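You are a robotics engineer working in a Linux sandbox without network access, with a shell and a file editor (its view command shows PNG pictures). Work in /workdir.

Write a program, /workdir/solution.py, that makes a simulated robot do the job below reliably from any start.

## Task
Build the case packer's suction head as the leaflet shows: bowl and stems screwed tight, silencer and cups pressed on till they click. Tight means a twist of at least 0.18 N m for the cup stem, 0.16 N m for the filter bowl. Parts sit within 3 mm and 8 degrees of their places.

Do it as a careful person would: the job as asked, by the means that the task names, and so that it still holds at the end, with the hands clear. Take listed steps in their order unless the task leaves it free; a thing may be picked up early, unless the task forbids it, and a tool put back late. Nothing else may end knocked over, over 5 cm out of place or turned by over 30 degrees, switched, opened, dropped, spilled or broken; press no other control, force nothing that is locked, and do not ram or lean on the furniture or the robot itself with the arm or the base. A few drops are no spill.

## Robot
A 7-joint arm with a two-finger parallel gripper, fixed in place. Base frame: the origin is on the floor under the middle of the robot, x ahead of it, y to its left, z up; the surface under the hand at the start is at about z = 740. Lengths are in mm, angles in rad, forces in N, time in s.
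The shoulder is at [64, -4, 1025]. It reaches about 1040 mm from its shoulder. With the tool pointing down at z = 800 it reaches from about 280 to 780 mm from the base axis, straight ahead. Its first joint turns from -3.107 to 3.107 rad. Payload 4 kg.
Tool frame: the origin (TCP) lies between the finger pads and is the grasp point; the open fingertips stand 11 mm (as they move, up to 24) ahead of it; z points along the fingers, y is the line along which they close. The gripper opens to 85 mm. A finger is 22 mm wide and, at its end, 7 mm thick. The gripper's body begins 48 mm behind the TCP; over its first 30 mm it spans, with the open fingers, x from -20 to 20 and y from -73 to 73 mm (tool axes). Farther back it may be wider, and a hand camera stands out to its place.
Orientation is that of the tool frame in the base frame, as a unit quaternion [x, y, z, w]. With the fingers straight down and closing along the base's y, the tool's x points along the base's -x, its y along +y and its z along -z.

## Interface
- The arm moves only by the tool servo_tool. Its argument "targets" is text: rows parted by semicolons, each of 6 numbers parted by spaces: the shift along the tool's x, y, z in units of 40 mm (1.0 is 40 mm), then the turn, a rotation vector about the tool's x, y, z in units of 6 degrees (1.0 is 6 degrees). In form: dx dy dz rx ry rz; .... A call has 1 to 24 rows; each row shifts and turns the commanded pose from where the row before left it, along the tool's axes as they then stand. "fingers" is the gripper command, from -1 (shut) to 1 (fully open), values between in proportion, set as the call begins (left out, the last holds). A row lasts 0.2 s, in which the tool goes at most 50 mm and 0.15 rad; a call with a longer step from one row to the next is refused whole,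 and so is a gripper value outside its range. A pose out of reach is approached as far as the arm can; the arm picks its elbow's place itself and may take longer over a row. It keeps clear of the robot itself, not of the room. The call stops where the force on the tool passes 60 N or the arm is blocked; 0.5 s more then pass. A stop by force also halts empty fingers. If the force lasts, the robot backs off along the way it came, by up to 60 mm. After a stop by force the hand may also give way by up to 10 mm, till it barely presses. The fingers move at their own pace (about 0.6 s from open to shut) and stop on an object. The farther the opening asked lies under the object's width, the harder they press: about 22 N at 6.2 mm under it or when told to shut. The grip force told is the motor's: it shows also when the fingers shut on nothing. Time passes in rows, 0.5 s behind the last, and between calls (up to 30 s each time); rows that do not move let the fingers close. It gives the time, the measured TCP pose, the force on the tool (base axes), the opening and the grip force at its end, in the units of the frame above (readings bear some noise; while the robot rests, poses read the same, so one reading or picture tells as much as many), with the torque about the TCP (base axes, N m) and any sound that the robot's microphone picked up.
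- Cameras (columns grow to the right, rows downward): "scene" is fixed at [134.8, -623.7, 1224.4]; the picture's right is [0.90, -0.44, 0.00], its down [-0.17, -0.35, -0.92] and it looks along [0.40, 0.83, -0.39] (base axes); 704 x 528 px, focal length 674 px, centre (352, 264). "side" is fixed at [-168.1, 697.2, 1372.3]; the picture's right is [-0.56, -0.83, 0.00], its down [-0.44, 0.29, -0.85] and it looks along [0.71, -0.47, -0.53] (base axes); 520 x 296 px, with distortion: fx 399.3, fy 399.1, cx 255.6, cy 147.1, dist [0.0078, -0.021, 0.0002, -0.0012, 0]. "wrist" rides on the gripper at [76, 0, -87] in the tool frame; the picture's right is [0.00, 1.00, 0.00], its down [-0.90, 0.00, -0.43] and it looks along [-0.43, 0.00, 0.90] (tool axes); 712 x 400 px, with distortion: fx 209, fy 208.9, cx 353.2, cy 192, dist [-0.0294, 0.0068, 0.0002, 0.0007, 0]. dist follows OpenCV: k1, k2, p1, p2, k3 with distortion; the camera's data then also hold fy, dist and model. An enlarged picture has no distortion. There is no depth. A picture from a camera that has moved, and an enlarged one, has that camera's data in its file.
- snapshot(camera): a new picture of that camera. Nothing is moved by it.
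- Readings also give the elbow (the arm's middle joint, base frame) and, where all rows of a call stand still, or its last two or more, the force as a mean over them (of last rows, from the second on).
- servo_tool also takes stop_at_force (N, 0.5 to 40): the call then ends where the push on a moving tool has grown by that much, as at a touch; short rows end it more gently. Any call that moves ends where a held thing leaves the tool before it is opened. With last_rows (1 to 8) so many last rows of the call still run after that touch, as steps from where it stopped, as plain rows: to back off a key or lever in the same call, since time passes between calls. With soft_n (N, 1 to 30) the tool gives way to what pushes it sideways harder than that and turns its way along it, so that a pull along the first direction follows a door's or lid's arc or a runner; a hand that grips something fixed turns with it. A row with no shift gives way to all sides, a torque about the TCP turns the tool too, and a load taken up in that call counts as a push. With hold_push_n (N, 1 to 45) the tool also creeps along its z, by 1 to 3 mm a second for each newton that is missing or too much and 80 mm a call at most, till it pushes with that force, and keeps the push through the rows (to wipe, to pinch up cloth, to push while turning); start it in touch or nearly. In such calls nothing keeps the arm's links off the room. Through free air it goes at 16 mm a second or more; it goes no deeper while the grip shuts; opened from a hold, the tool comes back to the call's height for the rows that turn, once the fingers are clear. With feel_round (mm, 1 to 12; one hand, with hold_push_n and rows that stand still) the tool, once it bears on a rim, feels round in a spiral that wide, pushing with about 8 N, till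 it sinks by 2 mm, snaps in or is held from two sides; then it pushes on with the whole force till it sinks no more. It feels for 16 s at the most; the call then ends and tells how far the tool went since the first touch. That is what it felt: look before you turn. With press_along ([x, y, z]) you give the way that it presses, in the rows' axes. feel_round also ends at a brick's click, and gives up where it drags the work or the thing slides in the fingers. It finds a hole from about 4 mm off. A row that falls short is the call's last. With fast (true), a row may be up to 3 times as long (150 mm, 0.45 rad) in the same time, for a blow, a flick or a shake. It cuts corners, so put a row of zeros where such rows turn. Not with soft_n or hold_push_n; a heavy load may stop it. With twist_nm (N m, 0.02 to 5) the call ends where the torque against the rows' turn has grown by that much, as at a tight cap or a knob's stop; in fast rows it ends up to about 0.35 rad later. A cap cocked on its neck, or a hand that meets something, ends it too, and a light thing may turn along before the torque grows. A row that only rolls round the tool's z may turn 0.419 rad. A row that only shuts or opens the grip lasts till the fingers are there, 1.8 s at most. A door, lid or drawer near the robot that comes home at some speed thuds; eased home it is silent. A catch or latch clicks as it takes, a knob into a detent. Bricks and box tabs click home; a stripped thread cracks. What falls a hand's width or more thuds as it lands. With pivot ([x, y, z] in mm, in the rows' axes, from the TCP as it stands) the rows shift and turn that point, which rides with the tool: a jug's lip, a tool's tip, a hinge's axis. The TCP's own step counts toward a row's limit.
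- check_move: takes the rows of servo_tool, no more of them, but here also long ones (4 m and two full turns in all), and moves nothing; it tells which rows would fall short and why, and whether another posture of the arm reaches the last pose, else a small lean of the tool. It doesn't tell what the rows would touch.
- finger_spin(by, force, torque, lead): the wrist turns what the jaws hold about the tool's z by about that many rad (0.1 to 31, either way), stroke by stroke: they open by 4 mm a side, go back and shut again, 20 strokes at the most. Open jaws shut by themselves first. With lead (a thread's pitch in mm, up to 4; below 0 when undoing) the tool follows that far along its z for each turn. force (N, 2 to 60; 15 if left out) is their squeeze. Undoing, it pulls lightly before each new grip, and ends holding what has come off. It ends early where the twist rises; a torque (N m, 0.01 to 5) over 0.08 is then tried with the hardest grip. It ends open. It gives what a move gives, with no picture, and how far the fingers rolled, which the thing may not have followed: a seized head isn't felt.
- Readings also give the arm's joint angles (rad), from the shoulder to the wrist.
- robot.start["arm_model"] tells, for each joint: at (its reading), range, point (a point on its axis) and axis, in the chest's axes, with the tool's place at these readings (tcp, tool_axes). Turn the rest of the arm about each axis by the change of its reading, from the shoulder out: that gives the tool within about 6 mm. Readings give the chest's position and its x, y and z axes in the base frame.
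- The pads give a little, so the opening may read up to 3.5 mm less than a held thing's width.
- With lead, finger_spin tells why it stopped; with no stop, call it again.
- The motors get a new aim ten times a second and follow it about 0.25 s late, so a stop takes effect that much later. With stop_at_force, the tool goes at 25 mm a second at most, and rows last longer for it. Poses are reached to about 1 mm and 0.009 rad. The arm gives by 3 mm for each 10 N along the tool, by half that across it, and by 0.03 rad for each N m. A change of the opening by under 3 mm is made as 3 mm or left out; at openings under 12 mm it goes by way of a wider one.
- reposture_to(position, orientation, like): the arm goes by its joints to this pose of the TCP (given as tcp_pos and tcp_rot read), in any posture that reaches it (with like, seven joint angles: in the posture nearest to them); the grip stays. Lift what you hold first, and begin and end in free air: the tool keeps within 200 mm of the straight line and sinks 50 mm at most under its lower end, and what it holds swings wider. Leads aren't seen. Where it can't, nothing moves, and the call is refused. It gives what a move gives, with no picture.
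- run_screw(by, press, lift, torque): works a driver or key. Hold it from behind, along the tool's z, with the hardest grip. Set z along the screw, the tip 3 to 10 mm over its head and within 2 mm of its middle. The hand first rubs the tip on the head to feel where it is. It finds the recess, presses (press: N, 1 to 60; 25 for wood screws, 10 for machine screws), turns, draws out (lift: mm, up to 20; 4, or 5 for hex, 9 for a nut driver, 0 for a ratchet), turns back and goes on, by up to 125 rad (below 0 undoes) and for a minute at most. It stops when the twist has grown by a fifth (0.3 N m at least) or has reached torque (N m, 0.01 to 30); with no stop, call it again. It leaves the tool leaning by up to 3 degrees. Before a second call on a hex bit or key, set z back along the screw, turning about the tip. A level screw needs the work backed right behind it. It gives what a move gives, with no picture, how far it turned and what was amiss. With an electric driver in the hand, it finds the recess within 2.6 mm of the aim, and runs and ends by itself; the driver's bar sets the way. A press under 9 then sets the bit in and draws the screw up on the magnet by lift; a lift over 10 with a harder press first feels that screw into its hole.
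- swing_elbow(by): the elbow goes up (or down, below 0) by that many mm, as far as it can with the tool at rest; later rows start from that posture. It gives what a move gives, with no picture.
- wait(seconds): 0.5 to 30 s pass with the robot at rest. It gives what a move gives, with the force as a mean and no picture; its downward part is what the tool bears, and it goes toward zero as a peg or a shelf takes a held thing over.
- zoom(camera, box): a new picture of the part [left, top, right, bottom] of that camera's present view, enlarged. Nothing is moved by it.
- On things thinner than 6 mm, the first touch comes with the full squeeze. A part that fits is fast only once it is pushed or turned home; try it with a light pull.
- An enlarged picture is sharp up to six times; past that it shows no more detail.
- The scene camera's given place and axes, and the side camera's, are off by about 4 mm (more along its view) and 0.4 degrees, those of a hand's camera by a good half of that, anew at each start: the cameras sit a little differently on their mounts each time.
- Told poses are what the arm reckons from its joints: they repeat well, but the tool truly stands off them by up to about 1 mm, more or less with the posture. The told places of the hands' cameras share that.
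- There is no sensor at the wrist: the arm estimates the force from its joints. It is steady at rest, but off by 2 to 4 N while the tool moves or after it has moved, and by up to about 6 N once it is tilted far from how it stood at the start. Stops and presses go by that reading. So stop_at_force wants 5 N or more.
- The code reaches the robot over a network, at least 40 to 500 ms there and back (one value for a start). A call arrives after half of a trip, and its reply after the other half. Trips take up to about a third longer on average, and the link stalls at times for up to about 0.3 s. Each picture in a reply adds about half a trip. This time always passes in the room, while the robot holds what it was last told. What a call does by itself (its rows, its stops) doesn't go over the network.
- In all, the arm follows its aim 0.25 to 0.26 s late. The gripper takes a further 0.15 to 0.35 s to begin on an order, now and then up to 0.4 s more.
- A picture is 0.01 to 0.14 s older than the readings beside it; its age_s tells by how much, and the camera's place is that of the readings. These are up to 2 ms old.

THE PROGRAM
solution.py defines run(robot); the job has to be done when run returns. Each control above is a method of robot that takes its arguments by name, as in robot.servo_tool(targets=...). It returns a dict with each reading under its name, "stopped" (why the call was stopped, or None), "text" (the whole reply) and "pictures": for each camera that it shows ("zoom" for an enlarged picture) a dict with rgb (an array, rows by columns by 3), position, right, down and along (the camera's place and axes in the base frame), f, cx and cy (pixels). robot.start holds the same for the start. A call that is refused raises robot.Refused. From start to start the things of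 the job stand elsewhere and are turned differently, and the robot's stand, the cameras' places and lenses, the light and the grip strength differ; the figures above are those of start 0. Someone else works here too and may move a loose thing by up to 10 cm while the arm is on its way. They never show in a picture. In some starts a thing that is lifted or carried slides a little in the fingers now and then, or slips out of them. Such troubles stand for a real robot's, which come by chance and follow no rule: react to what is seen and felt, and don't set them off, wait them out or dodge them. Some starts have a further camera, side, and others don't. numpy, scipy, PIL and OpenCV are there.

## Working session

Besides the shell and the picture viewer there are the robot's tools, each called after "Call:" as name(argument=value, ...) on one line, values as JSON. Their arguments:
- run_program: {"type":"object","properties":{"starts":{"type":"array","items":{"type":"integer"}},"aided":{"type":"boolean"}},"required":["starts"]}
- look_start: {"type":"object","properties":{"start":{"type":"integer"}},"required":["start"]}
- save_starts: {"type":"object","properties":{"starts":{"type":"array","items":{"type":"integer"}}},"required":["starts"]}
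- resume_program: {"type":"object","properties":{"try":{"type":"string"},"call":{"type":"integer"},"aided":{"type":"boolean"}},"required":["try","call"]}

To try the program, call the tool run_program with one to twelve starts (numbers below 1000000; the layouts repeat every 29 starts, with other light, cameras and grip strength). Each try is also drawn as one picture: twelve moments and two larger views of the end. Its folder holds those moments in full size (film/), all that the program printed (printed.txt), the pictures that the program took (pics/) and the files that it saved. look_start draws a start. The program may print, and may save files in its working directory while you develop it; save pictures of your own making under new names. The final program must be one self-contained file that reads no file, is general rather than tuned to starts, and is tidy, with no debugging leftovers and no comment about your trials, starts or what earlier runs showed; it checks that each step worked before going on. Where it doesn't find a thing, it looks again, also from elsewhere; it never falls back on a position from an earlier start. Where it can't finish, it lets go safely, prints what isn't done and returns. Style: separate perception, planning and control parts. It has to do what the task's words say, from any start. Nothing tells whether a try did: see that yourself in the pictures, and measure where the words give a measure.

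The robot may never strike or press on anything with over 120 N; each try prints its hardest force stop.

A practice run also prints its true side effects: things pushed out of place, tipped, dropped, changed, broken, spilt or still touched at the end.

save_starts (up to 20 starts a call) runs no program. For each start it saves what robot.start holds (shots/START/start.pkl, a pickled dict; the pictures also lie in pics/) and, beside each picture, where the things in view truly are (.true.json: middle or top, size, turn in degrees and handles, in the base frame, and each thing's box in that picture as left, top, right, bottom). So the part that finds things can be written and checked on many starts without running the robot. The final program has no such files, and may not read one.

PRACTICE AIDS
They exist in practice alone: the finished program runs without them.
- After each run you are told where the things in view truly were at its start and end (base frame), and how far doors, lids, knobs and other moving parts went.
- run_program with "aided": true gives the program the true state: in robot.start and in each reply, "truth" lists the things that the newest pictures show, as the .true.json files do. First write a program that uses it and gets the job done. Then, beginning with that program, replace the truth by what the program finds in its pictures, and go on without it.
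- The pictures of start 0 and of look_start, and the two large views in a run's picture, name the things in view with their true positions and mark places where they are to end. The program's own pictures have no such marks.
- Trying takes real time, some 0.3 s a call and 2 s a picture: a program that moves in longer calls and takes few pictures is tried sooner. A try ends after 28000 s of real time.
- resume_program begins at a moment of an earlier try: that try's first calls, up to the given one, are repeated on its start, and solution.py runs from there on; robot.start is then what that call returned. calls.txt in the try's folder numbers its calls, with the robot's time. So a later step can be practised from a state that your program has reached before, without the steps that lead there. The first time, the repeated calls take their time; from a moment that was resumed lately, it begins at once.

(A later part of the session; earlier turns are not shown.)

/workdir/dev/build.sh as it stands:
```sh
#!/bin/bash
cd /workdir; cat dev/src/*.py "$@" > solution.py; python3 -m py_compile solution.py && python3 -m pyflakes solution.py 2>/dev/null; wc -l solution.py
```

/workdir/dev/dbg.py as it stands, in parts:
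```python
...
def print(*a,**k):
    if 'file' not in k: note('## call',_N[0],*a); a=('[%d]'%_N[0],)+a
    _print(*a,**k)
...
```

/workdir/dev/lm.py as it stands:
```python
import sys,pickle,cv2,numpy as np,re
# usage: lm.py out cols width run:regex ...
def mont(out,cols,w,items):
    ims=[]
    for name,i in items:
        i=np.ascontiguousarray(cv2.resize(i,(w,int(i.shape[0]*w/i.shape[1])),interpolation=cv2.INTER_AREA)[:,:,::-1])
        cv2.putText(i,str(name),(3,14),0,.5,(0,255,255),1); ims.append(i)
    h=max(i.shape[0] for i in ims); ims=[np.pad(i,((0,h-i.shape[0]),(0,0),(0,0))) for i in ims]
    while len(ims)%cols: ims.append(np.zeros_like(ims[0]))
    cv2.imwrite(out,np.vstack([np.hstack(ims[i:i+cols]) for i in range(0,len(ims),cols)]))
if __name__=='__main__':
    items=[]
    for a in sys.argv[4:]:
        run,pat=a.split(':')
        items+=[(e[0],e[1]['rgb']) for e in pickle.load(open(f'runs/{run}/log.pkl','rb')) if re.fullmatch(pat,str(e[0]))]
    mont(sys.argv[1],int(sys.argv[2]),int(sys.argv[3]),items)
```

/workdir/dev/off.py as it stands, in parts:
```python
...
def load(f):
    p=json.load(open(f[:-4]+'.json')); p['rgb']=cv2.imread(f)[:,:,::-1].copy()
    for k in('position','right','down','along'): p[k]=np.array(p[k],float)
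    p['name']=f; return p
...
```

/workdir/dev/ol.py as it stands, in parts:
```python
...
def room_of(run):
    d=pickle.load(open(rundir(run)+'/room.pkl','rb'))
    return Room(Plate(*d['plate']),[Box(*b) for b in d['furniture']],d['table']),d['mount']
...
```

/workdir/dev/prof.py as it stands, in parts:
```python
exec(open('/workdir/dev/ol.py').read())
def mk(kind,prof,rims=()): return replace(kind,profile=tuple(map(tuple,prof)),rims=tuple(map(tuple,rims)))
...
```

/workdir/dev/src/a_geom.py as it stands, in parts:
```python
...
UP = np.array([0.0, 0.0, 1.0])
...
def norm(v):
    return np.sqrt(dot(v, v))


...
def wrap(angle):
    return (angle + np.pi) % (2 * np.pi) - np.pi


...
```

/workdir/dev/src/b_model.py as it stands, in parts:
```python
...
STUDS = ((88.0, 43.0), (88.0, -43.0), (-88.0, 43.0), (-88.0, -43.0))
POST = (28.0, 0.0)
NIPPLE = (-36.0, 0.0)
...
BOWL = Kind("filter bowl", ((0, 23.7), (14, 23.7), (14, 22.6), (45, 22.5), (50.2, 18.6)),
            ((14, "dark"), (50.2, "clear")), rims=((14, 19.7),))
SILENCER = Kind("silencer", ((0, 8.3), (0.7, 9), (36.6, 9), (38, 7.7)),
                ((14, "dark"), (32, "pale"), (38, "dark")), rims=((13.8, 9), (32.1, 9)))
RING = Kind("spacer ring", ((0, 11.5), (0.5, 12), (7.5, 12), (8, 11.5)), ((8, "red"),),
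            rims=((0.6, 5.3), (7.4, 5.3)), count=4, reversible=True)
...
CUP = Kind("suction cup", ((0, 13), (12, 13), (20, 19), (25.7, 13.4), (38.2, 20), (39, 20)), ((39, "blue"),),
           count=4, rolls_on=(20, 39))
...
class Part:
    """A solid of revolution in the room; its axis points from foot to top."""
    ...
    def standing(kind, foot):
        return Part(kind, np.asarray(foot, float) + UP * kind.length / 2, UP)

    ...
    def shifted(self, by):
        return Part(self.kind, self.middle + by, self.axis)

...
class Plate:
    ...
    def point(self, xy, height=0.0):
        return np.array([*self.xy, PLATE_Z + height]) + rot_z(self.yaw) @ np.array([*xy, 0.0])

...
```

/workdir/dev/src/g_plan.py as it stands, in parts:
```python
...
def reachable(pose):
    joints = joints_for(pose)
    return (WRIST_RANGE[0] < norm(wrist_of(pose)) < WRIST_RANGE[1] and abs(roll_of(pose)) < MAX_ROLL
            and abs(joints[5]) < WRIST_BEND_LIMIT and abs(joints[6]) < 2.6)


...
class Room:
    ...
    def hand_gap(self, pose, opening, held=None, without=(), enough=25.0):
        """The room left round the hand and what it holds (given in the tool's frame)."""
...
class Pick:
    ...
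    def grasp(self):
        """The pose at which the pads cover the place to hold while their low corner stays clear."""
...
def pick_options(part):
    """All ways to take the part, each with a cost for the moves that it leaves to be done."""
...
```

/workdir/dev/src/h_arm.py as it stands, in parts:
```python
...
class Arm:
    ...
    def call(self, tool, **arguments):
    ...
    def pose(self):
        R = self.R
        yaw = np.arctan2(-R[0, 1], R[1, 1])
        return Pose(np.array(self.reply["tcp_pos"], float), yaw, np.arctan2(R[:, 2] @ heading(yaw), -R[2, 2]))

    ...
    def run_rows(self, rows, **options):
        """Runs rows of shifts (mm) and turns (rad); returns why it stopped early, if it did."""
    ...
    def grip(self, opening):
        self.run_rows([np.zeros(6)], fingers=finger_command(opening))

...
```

View /tmp/m.png

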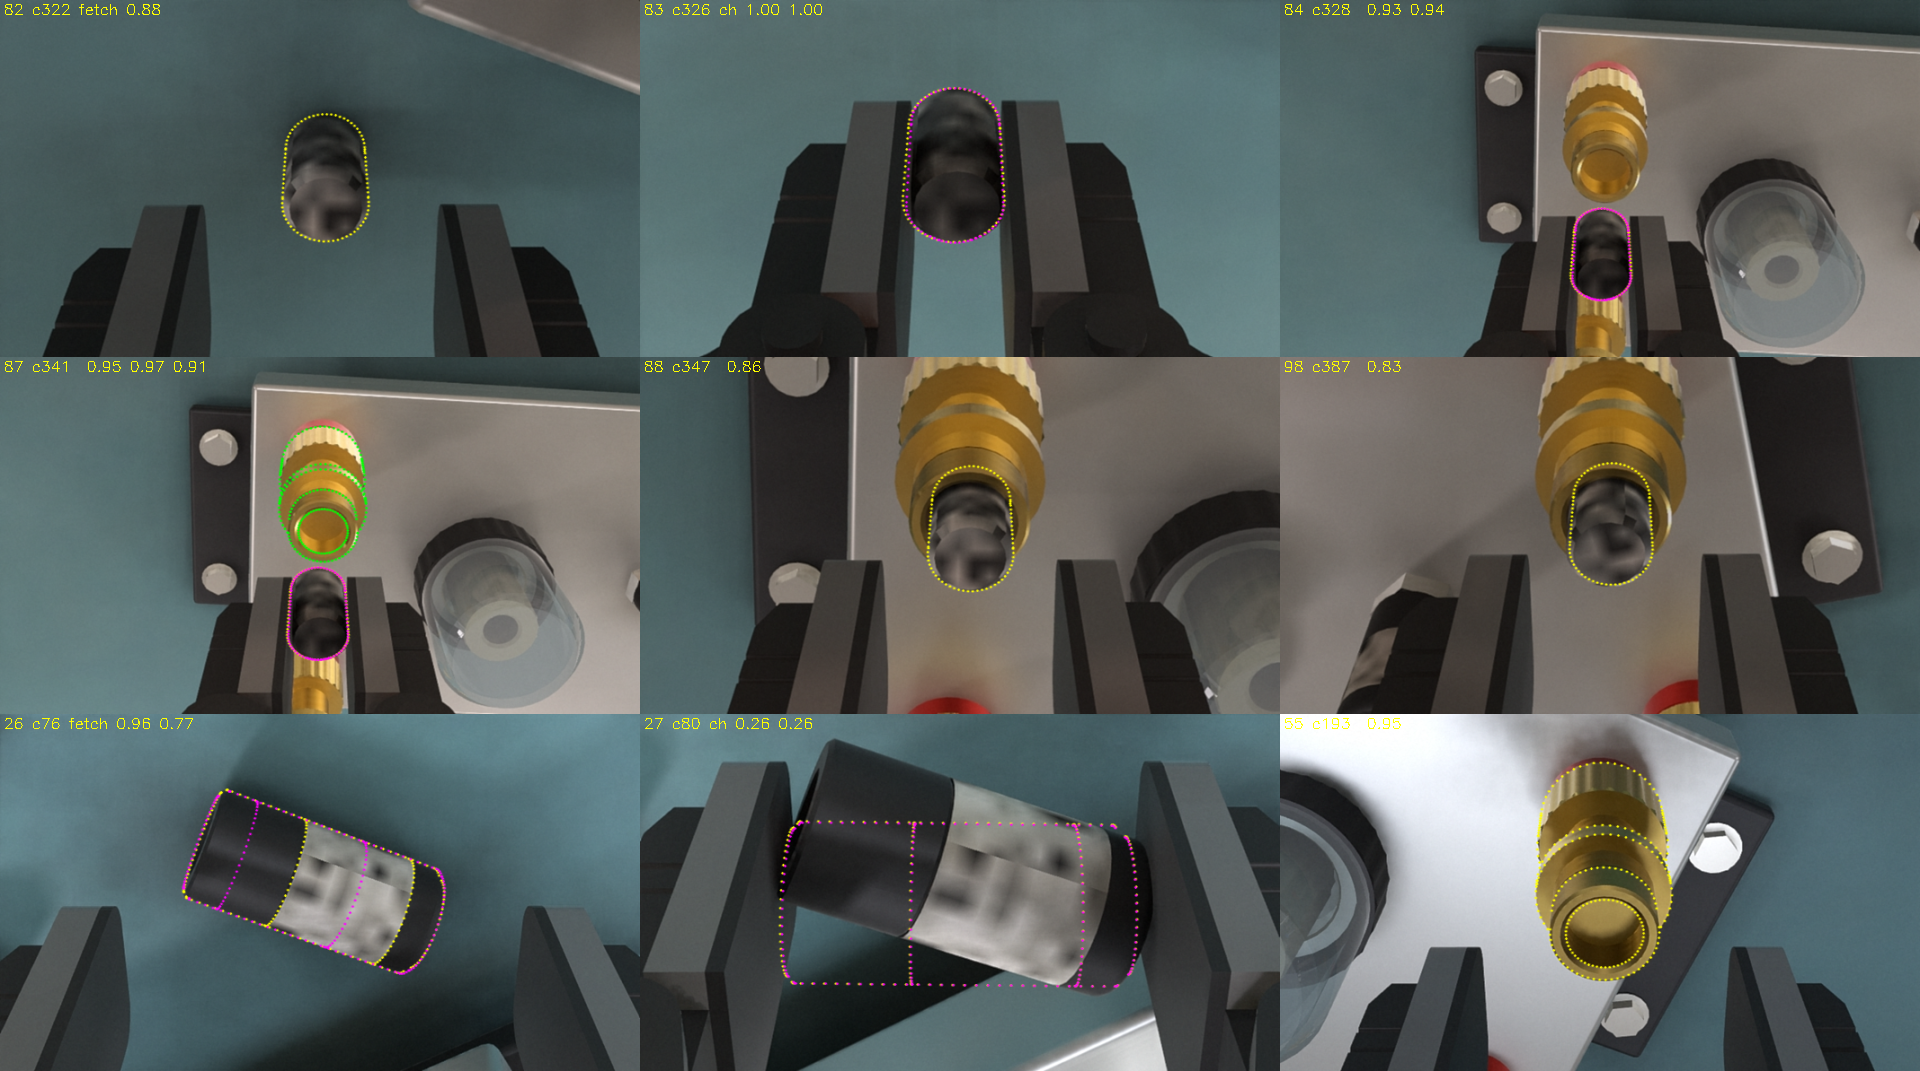

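```bash
cd /workdir && cat > /tmp/a.py <<'E'
exec(open('/workdir/dev/ol.py').read())
room,mount=room_of('016_start0')
print(room.plate.xy,np.degrees(room.plate.yaw))
ring=Part.standing(RING,(514,108,740))
room.loose=[ring,Part.standing(CUP,(454,76,740))]
room.mounted=[Part.standing(RING,room.plate.point(s)) for s in STUDS]+[Part.standing(BOWL,room.plate.point(POST)),Part.standing(SILENCER,room.plate.point(NIPPLE,6))]
res=[]
for c,p in pick_options(ring):
    p=replace(p,slack=8)
    if reachable(p.grasp) and reachable(p.standoff):
        g=[room.hand_gap(q,o,without=[ring]) for q,o in ((p.grasp,p.opening),(p.standoff,p.opening),(p.grasp.shifted(25*UP),p.width))]
        res.append((min(g),np.degrees(p.yaw),np.degrees(p.tilt),*g))
print(np.array(sorted(res)[::-1][:8]))
E
python3 /tmp/a.py; python3 - <<'E'
import json,glob,numpy as np
# distance of parts to the plate in saved starts
import os
print(os.listdir('/workdir/shots/0'), os.listdir('/workdir/shots/0/pics'))
d=json.load(open(glob.glob('/workdir/shots/0/pics/*scene.true.json')[0])); print(str(d)[:600])
E
```

```text
[593.68 201.38] 90.05170000449318
[[ -1.47 178.38 -24.     4.96   7.45  -1.47]
 [ -1.8  178.38 -36.     1.29   8.73  -1.8 ]
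 [ -2.18 178.38 -12.    -2.18   4.16  -0.58]
 [ -3.08 193.38 -24.     1.51   3.78  -3.08]
 [ -3.42 193.38 -12.    -3.42   0.53  -2.73]
 [ -3.95 163.38 -12.    -3.42  -0.45  -3.95]
 [ -4.83 163.38 -24.     0.62   1.79  -4.83]
 [ -5.05 193.38  12.    -5.05  -4.38  -0.47]]
['start.pkl', 'pics'] ['000_wrist.true.json', '000_scene.png', '000_side.true.json', '000_wrist.json', '000_scene.json', '000_scene.true.json', '000_wrist.png', '000_side.json', '000_side.png']
{'time_s': 0.0, 'things': [{'name': 'spacer ring', 'centre': [504.0, 530.0, 744.0], 'size': [24.0, 23.0, 8.0], 'yaw': 94.0, 'tilt': 0, 'foot_top_z': [740.0, 748.0], 'box': [253, 244, 266, 252]}, {'name': 'dust strainer', 'centre': [684.0, -193.0, 749.0], 'size': [12.0, 12.0, 19.0], 'yaw': 37.0, 'tilt': 0, 'foot_top_z': [740.0, 759.0], 'box': [610, 423, 623, 442]}, {'name': 'spacer ring', 'centre': [644.0, 424.0, 744.0], 'size': [24.0, 23.0, 8.0], 'yaw': -30.0, 'tilt': 0, 'foot_top_z': [740.0, 748.0], 'box': [343, 251, 355, 260]}, {'name': 'dust strainer', 'centre': [495.0, 246.0, 749.0], 'size
```

```bash
cd /workdir && grep -E "^[0-9]+ finge" runs/016_start3/log.txt runs/016_start1/log.txt runs/016_start0/log.txt| sed -E 's/ \| q: \[[^]]*\]//; s/spin<screw.*lead//' | cut -c1-260; cat > dev/x2.py <<'E'

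def experiment(job):
    arm=job.arm
    def tz(): return arm.reply['wrist_torque'][2]
    def yaw():
        r=arm.call('zoom',camera='wrist',box=[256,150,456,262])
        p=arm.pose.p
        return [(t['yaw'],t['centre'][2]) for t in r.get('truth',[]) if norm(np.array(t['centre'][:2])-p[:2])<8 and ('stem' in t['name'] or 'bowl' in t['name'])]
    print('q',arm.reply['joint angles'],yaw())
    q=arm.reply['joint angles'][6]
    def roll(a,n=1,**k): return arm.run_rows([np.r_[0,0,0,0,0,a/n]]*n,**k)
    roll(q-0.8,20)
    print('q',arm.reply['joint angles'],tz())
    out=[]
    for i in range(4): roll(.04); out.append(tz())
    for i in range(4): roll(-.04); out.append(tz())
    for i in range(4): roll(.04); out.append(tz())
    print('free',out)
    arm.grip(0); y0=arm.pose.yaw; print('grip',tz(),arm.reply['grasp_force'],yaw())
    for sgn,n in ((1,14),(-1,22)):
        out=[]
        for i in range(n):
            roll(.035*sgn); out.append('%.0f:%.2f:%s'%(np.degrees(wrap(arm.pose.yaw-y0)),tz(),(yaw() or [['']])[0][0] if i%2==0 else ''))
        print(' '.join(out),arm.sounds)
E
dev/build.sh dev/dbg.py dev/x2.py
```

```text
runs/016_start3/log.txt:70 finge ': 2.0} 182.6 | [595.4, -172.7, 827.8] | F: [-0.1, -0.8, -0.8] | T: [0.18, -0.15, 0.01] | w: 65.5 | g: 0.0 | fingers rolled: 15.882 | strokes: 6
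runs/016_start3/log.txt:71 finge ': 2.0} 210.2 | [594.9, -173.1, 828.0] | F: [0.2, 0.2, -0.9] | T: [0.09, 0.0, 0.03] | w: 64.4 | g: 0.0 | fingers rolled: 2.496 | strokes: 3 | stopped: the twist at the wrist rose to the torque asked for
runs/016_start3/log.txt:189 finge ': 1.5} 465.9 | [552.5, -113.0, 828.0] | F: [-1.9, -0.9, -1.6] | T: [0.28, -0.41, 0.17] | w: 38.9 | g: 0.1 | fingers rolled: 16.057 | strokes: 6
runs/016_start3/log.txt:190 finge ': 1.5} 519.1 | [552.6, -113.1, 826.8] | F: [-1.8, 0.4, -0.4] | T: [0.05, -0.24, 0.08] | w: 38.9 | g: 0.2 | fingers rolled: 8.744 | strokes: 5 | stopped: the twist at the wrist rose to the torque asked for
runs/016_start1/log.txt:69 finge ': 2.0} 180.5 | [644.9, -21.9, 825.9] | F: [0.0, -0.9, 0.1] | T: [0.17, -0.07, -0.03] | w: 67.7 | g: 0.1 | fingers rolled: 15.882 | strokes: 6
runs/016_start1/log.txt:70 finge ': 2.0} 207.8 | [645.0, -21.7, 825.8] | F: [-0.5, 1.3, -1.2] | T: [0.07, -0.15, 0.02] | w: 67.7 | g: 0.0 | fingers rolled: 2.496 | strokes: 3 | stopped: the twist at the wrist rose to the torque asked for
runs/016_start1/log.txt:178 finge ': 1.5} 442.2 | [602.8, 38.1, 827.2] | F: [-0.3, 1.2, -0.6] | T: [-0.05, -0.11, 0.06] | w: 39.1 | g: 0.0 | fingers rolled: 15.708 | strokes: 6
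runs/016_start1/log.txt:179 finge ': 1.5} 504.5 | [601.5, 38.8, 825.0] | F: [-0.4, 0.7, -1.2] | T: [0.06, -0.14, -0.01] | w: 39.1 | g: 0.1 | fingers rolled: 9.652 | strokes: 6 | stopped: the twist at the wrist rose to the torque asked for
runs/016_start1/log.txt:218 finge ': 1.5} 627.5 | [688.3, 38.3, 828.0] | F: [-0.3, 0.1, -0.8] | T: [0.03, 0.03, -0.05] | w: 39.1 | g: 0.2 | fingers rolled: 15.708 | strokes: 6
runs/016_start1/log.txt:219 finge ': 1.5} 693.1 | [688.2, 38.0, 826.1] | F: [0.9, -0.4, -1.3] | T: [0.14, 0.04, -0.13] | w: 39.1 | g: 0.0 | fingers rolled: 10.629 | strokes: 6
runs/016_start1/log.txt:220 finge ': 1.5} 753.9 | [688.6, 38.6, 825.5] | F: [1.0, 0.6, -0.5] | T: [-0.02, 0.1, -0.1] | w: 39.1 | g: 0.1 | fingers rolled: 6.109 | strokes: 8
runs/016_start1/log.txt:221 finge ': 1.5} 801.8 | [687.8, 38.4, 825.4] | F: [0.8, -0.4, -0.9] | T: [0.24, 0.2, -0.02] | w: 39.1 | g: 0.0 | fingers rolled: 3.613 | strokes: 6 | stopped: the twist at the wrist rose to the torque asked for
runs/016_start1/log.txt:258 finge ': 1.5} 926.8 | [603.0, -138.3, 828.1] | F: [-0.8, -0.1, -0.5] | T: [0.05, -0.11, 0.05] | w: 39.1 | g: 0.0 | fingers rolled: 15.882 | strokes: 6
runs/016_start1/log.txt:259 finge ': 1.5} 1000.3 | [602.3, -138.1, 826.1] | F: [0.0, 0.4, -0.7] | T: [0.05, -0.03, -0.13] | w: 39.1 | g: 0.1 | fingers rolled: 10.612 | strokes: 7
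runs/016_start1/log.txt:260 finge ': 1.5} 1067.4 | [603.2, -137.8, 827.3] | F: [0.7, 0.3, -0.2] | T: [0.07, 0.11, 0.0] | w: 39.6 | g: 0.1 | fingers rolled: 7.487 | strokes: 8 | stopped: the twist at the wrist rose to the torque asked for
runs/016_start1/log.txt:298 finge ': 1.5} 1197.7 | [688.3, -137.0, 827.7] | F: [0.3, 0.6, -0.2] | T: [0.03, -0.07, -0.01] | w: 39.1 | g: 0.0 | fingers rolled: 15.708 | strokes: 6
runs/016_start1/log.txt:299 finge ': 1.5} 1258.8 | [688.1, -137.3, 825.1] | F: [0.1, 0.1, 0.3] | T: [0.13, -0.11, -0.05] | w: 39.6 | g: 0.1 | fingers rolled: 12.566 | strokes: 5
runs/016_start1/log.txt:300 finge ': 1.5} 1328.6 | [688.6, -137.4, 823.8] | F: [0.0, -0.6, -0.6] | T: [0.14, -0.1, -0.15] | w: 38.4 | g: 0.1 | fingers rolled: 8.727 | strokes: 7 | stopped: the twist at the wrist rose to the torque asked for
runs/016_start0/log.txt:59 finge ': 2.0} 163.3 | [594.2, 228.6, 826.9] | F: [0.8, 0.6, -0.5] | T: [-0.01, 0.21, 0.09] | w: 64.8 | g: 0.1 | fingers rolled: 15.882 | strokes: 6
runs/016_start0/log.txt:60 finge ': 2.0} 190.7 | [594.8, 228.3, 825.9] | F: [-0.7, 0.7, -1.6] | T: [-0.16, -0.36, -0.08] | w: 65.5 | g: 0.1 | fingers rolled: 2.496 | strokes: 3 | stopped: the twist at the wrist rose to the torque asked for
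1936 solution.py
```

```bash
cd /workdir; wc -l dev/src/*.py; cat dev/x2.py; cat dev/dbg.py; cat dev/build.sh; cat dev/lg.sh; cat dev/sub.py; cat dev/ol.py
```

```text
   94 dev/src/a_geom.py
  252 dev/src/b_model.py
   77 dev/src/c_view.py
  161 dev/src/d_edges.py
  172 dev/src/e_detect.py
  168 dev/src/f_room.py
  422 dev/src/g_plan.py
  154 dev/src/h_arm.py
  354 dev/src/i_job.py
 1854 total

def experiment(job):
    arm=job.arm
    def tz(): return arm.reply['wrist_torque'][2]
    def yaw():
        r=arm.call('zoom',camera='wrist',box=[256,150,456,262])
        p=arm.pose.p
        return [(t['yaw'],t['centre'][2]) for t in r.get('truth',[]) if norm(np.array(t['centre'][:2])-p[:2])<8 and ('stem' in t['name'] or 'bowl' in t['name'])]
    print('q',arm.reply['joint angles'],yaw())
    q=arm.reply['joint angles'][6]
    def roll(a,n=1,**k): return arm.run_rows([np.r_[0,0,0,0,0,a/n]]*n,**k)
    roll(q-0.8,20)
    print('q',arm.reply['joint angles'],tz())
    out=[]
    for i in range(4): roll(.04); out.append(tz())
    for i in range(4): roll(-.04); out.append(tz())
    for i in range(4): roll(.04); out.append(tz())
    print('free',out)
    arm.grip(0); y0=arm.pose.yaw; print('grip',tz(),arm.reply['grasp_force'],yaw())
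    for sgn,n in ((1,14),(-1,22)):
        out=[]
        for i in range(n):
            roll(.035*sgn); out.append('%.0f:%.2f:%s'%(np.degrees(wrap(arm.pose.yaw-y0)),tz(),(yaw() or [['']])[0][0] if i%2==0 else ''))
        print(' '.join(out),arm.sounds)

# ---------------- development only ----------------
import pickle, time, traceback
_L=open('log.txt','w'); _PICS=[]; _T0=time.time(); _N=[0]
np.set_printoptions(precision=2,suppress=True,linewidth=200)
def note(*a): print(*a,file=_L); _L.flush()
def _brief(r):
    t=r['text'].split('\n')
    s=' | '.join(l[:150] for l in t if not l.startswith(('elbow','chest','joints allow','tcp_rot','mean','picture','truth')))
    for x,y in (('contact_force','F'),('wrist_torque','T'),('tcp_pos: ',''),('grip_width','w'),('grasp_force','g'),('clock: ',''),('joint angles','q')): s=s.replace(x,y)
    return s
_call=Arm.call
def _logged(self,tool,**k):
    import inspect
    who='<'.join(f.function for f in inspect.stack(0)[1:7] if f.function not in('run_rows','follow','_w','work_through','run','mount','_v','look_at','look','<module>','_run_code','feel_along'))
    _N[0]+=1
    try: r=_call(self,tool,**k)
    except Setback as e: note(_N[0],tool,who,'REFUSED',e); raise
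    a={x:(round(y,2) if isinstance(y,float) else y) for x,y in k.items() if x not in('targets','camera','like','orientation','position')}
    if 'targets' in k: a['n']=k['targets'].count(';')+1
    if tool in('zoom','snapshot'):
        pic=dict(next(iter(r['pictures'].values()))); pic['rgb']=cv2.imencode('.png',pic['rgb'])[1]
        _PICS.append(dict(name=who,pic=pic,p=self.pose.p,R=self.R,w=self.opening,mount=self.mount.copy(),truth=r.get('truth'),fits=[],n=_N[0]))
        note(_N[0],tool,who,'pic',len(_PICS)-1,r.get('heard') or '')
    else: note(_N[0],tool[:5],who,a,_brief(r))
    return r
Arm.call=_logged
_fit=fit_part
def fit_part(view,part,freedoms,hidden):
    f=_fit(view,part,freedoms,hidden)
    d=f.part.middle-part.middle
    note('   fit',part.kind.name,len(freedoms),'at',f.part.middle,'d_tool',view.pose.R.T@d,'turn %.1f match %.2f seen %.2f'%(np.degrees(np.arccos(np.clip(f.part.axis@part.axis,-1,1))),f.match,f.seen))
    _PICS[-1]['fits'].append((part.kind.name,len(freedoms),part.middle,part.axis,f.part.middle,f.part.axis,f.match))
    return f
def _wrap(owner,name,show):
    g=getattr(owner,name) if owner else globals()[name]
    def _w(*a,**k):
        t=time.time(); r=g(*a,**k); note('  ',name,show(r,*a),'(%.1fs)'%(time.time()-t)); return r
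    setattr(owner,name,_w) if owner else globals().__setitem__(name,_w)
_pt=lambda p:'%s %s %s'%(p.kind.name.split()[-1],p.middle.round(),'up' if p.upright else 'yaw%.0f'%np.degrees(p.yaw) if p.lies else 'INV')
_wrap(None,'adjust_plate',lambda r,*a:(r[0].xy,round(np.degrees(r[0].yaw),2),r[1] if len(a[0])>1 else '',round(r[2],2)))
_wrap(None,'site_offset',lambda r,*a:r)
_wrap(Job,'update_parts',lambda r,s,*a:'; '.join(map(_pt,s.room.loose)))
_wrap(Job,'choose',lambda k,*a:'%s roll %.0f tilt %.0f lean %.0f end %d slack %d'%(_pt(k.part),np.degrees(roll_of(k.grasp)),np.degrees(k.tilt),np.degrees(k.lean),k.endwise,k.slack))
_wrap(Job,'insert',lambda r,s,*a:'foot %.1f'%s.foot_height())
_wrap(Job,'work_through',lambda r,s,st:'DONE %s %s t=%.0f real=%.0f'%(st.kind.name,st.site,s.arm.reply['clock'],time.time()-_T0))
_print=print
def print(*a,**k):
    if 'file' not in k: note('## call',_N[0],*a); a=('[%d]'%_N[0],)+a
    _print(*a,**k)
def run(robot):
    job=Job(robot)
    try: (globals().get('experiment') or Job.run)(job)
    except Exception: print(traceback.format_exc()[-900:])
    finally:
        pickle.dump(_PICS,open('pics.pkl','wb'))
        if job.room: pickle.dump(dict(plate=(job.room.plate.xy,job.room.plate.yaw),mount=job.arm.mount,furniture=[(b.middle,b.R,b.half) for b in job.room.furniture],table=job.room.table),open('room.pkl','wb'))
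        _print('real %.0f s, cpu %.0f s'%(time.time()-_T0,time.process_time()))
#!/bin/bash
cd /workdir; cat dev/src/*.py "$@" > solution.py; python3 -m py_compile solution.py && python3 -m pyflakes solution.py 2>/dev/null; wc -l solution.py
#!/bin/bash
# lg.sh run from to  (call numbers)
awk -v a=$2 -v b=$3 '/^[0-9]+ /{n=$1} n>=a&&n<=b' /workdir/runs/$1*/log.txt | sed -E 's/ \| q: \[[^]]*\]//; s/np.float64//g; s/array//g; s/<<module>//; s/<_run_code//; s/travel<travel/travel/; s/ \| T: \[[^]]*\]//' | cut -c1-${4:-200}
import glob
def path(f): return glob.glob(f'/workdir/dev/src/{f}*.py')[0]
def sub(f,a,b):
    f=path(f); s=open(f).read(); assert a in s,(f,a); open(f,'w').write(s.replace(a,b))
def between(f,a,b,new):
    f=path(f); s=open(f).read(); i=s.index(a); j=s.index(b,i) if b else len(s); open(f,'w').write(s[:i]+new+s[j:])
# offline loader: exec the program's sections
import sys,pickle,glob,json,re,time; sys.path.insert(0,'/workdir/dev')
for _f in sorted(glob.glob('/workdir/dev/src/*.py')): exec(compile(open(_f).read(),_f,'exec'))
from lm import mont
np.set_printoptions(precision=2,suppress=True,linewidth=170)
def pose_of(p,R):
    yaw=np.arctan2(-R[0,1],R[1,1]); z=R[:,2]; return Pose(np.array(p,float),yaw,np.arctan2(z@heading(yaw),-z[2]))
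def views(run,pat='.*',mount=np.zeros(6)):
    out=[]
    for e in pickle.load(open(glob.glob(f'/workdir/runs/{run}*/log.pkl')[0],'rb')):
        if re.fullmatch(pat,str(e[0])):
            v=View(e[1],pose_of(e[2],e[3]),e[4],mount); v.name=e[0]; out.append(v)
    return out
def edge(im,mask,c=(255,255,0)):
    im=im.copy(); m=mask.astype('u1'); im[cv2.dilate(m,np.ones((3,3)))>m]=c; return im
def dots(im,uv,c=(255,255,0),r=.8):
    for u in np.reshape(uv,(-1,2)):
        if abs(u).max()<3000: cv2.circle(im,tuple((u*16).astype(int).tolist()),int(r*16),c,-1,cv2.LINE_AA,4)
    return im
KINDS={k.name:k for k in KIT+(STUD,COLLAR,PIN,HEX_NIPPLE)}
def rundir(run): return sorted(glob.glob(f'/workdir/runs/{run}*'))[0]
def pics(run,pat='.*',idx=None):
    out=[]
    for i,e in enumerate(pickle.load(open(rundir(run)+'/pics.pkl','rb'))):
        if (idx is None or i in idx) and re.search(pat,e['name']):
            pic=dict(e['pic']); pic['rgb']=cv2.imdecode(pic['rgb'],1)
            v=View(pic,pose_of(e['p'],e['R']),e['w'],e['mount']); v.name='%d c%d %s'%(i,e['n'],e['name'][8:30]); v.e=e; v.i=i
            v.fits=[(Part(KINDS[f[0]],f[2],f[3]),Part(KINDS[f[0]],f[4],f[5]),f[6],f[1]) for f in e['fits']]
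            out.append(v)
    return out
def room_of(run):
    d=pickle.load(open(rundir(run)+'/room.pkl','rb'))
    return Room(Plate(*d['plate']),[Box(*b) for b in d['furniture']],d['table']),d['mount']
def overlay(v,parts,im=None,c=(255,255,0),r=.8):
    im=v.rgb.copy() if im is None else im
    for p in parts: dots(im,v.project(outline(p,v)[0]),c,r)
    return im
def crop(v,im,pts,m=20,k=None):
    uv=v.project(pts); lo=np.maximum(uv.min(0)-m,0).astype(int); hi=np.minimum(uv.max(0)+m,v.size).astype(int)
    return im[lo[1]:hi[1],lo[0]:hi[0]]
```

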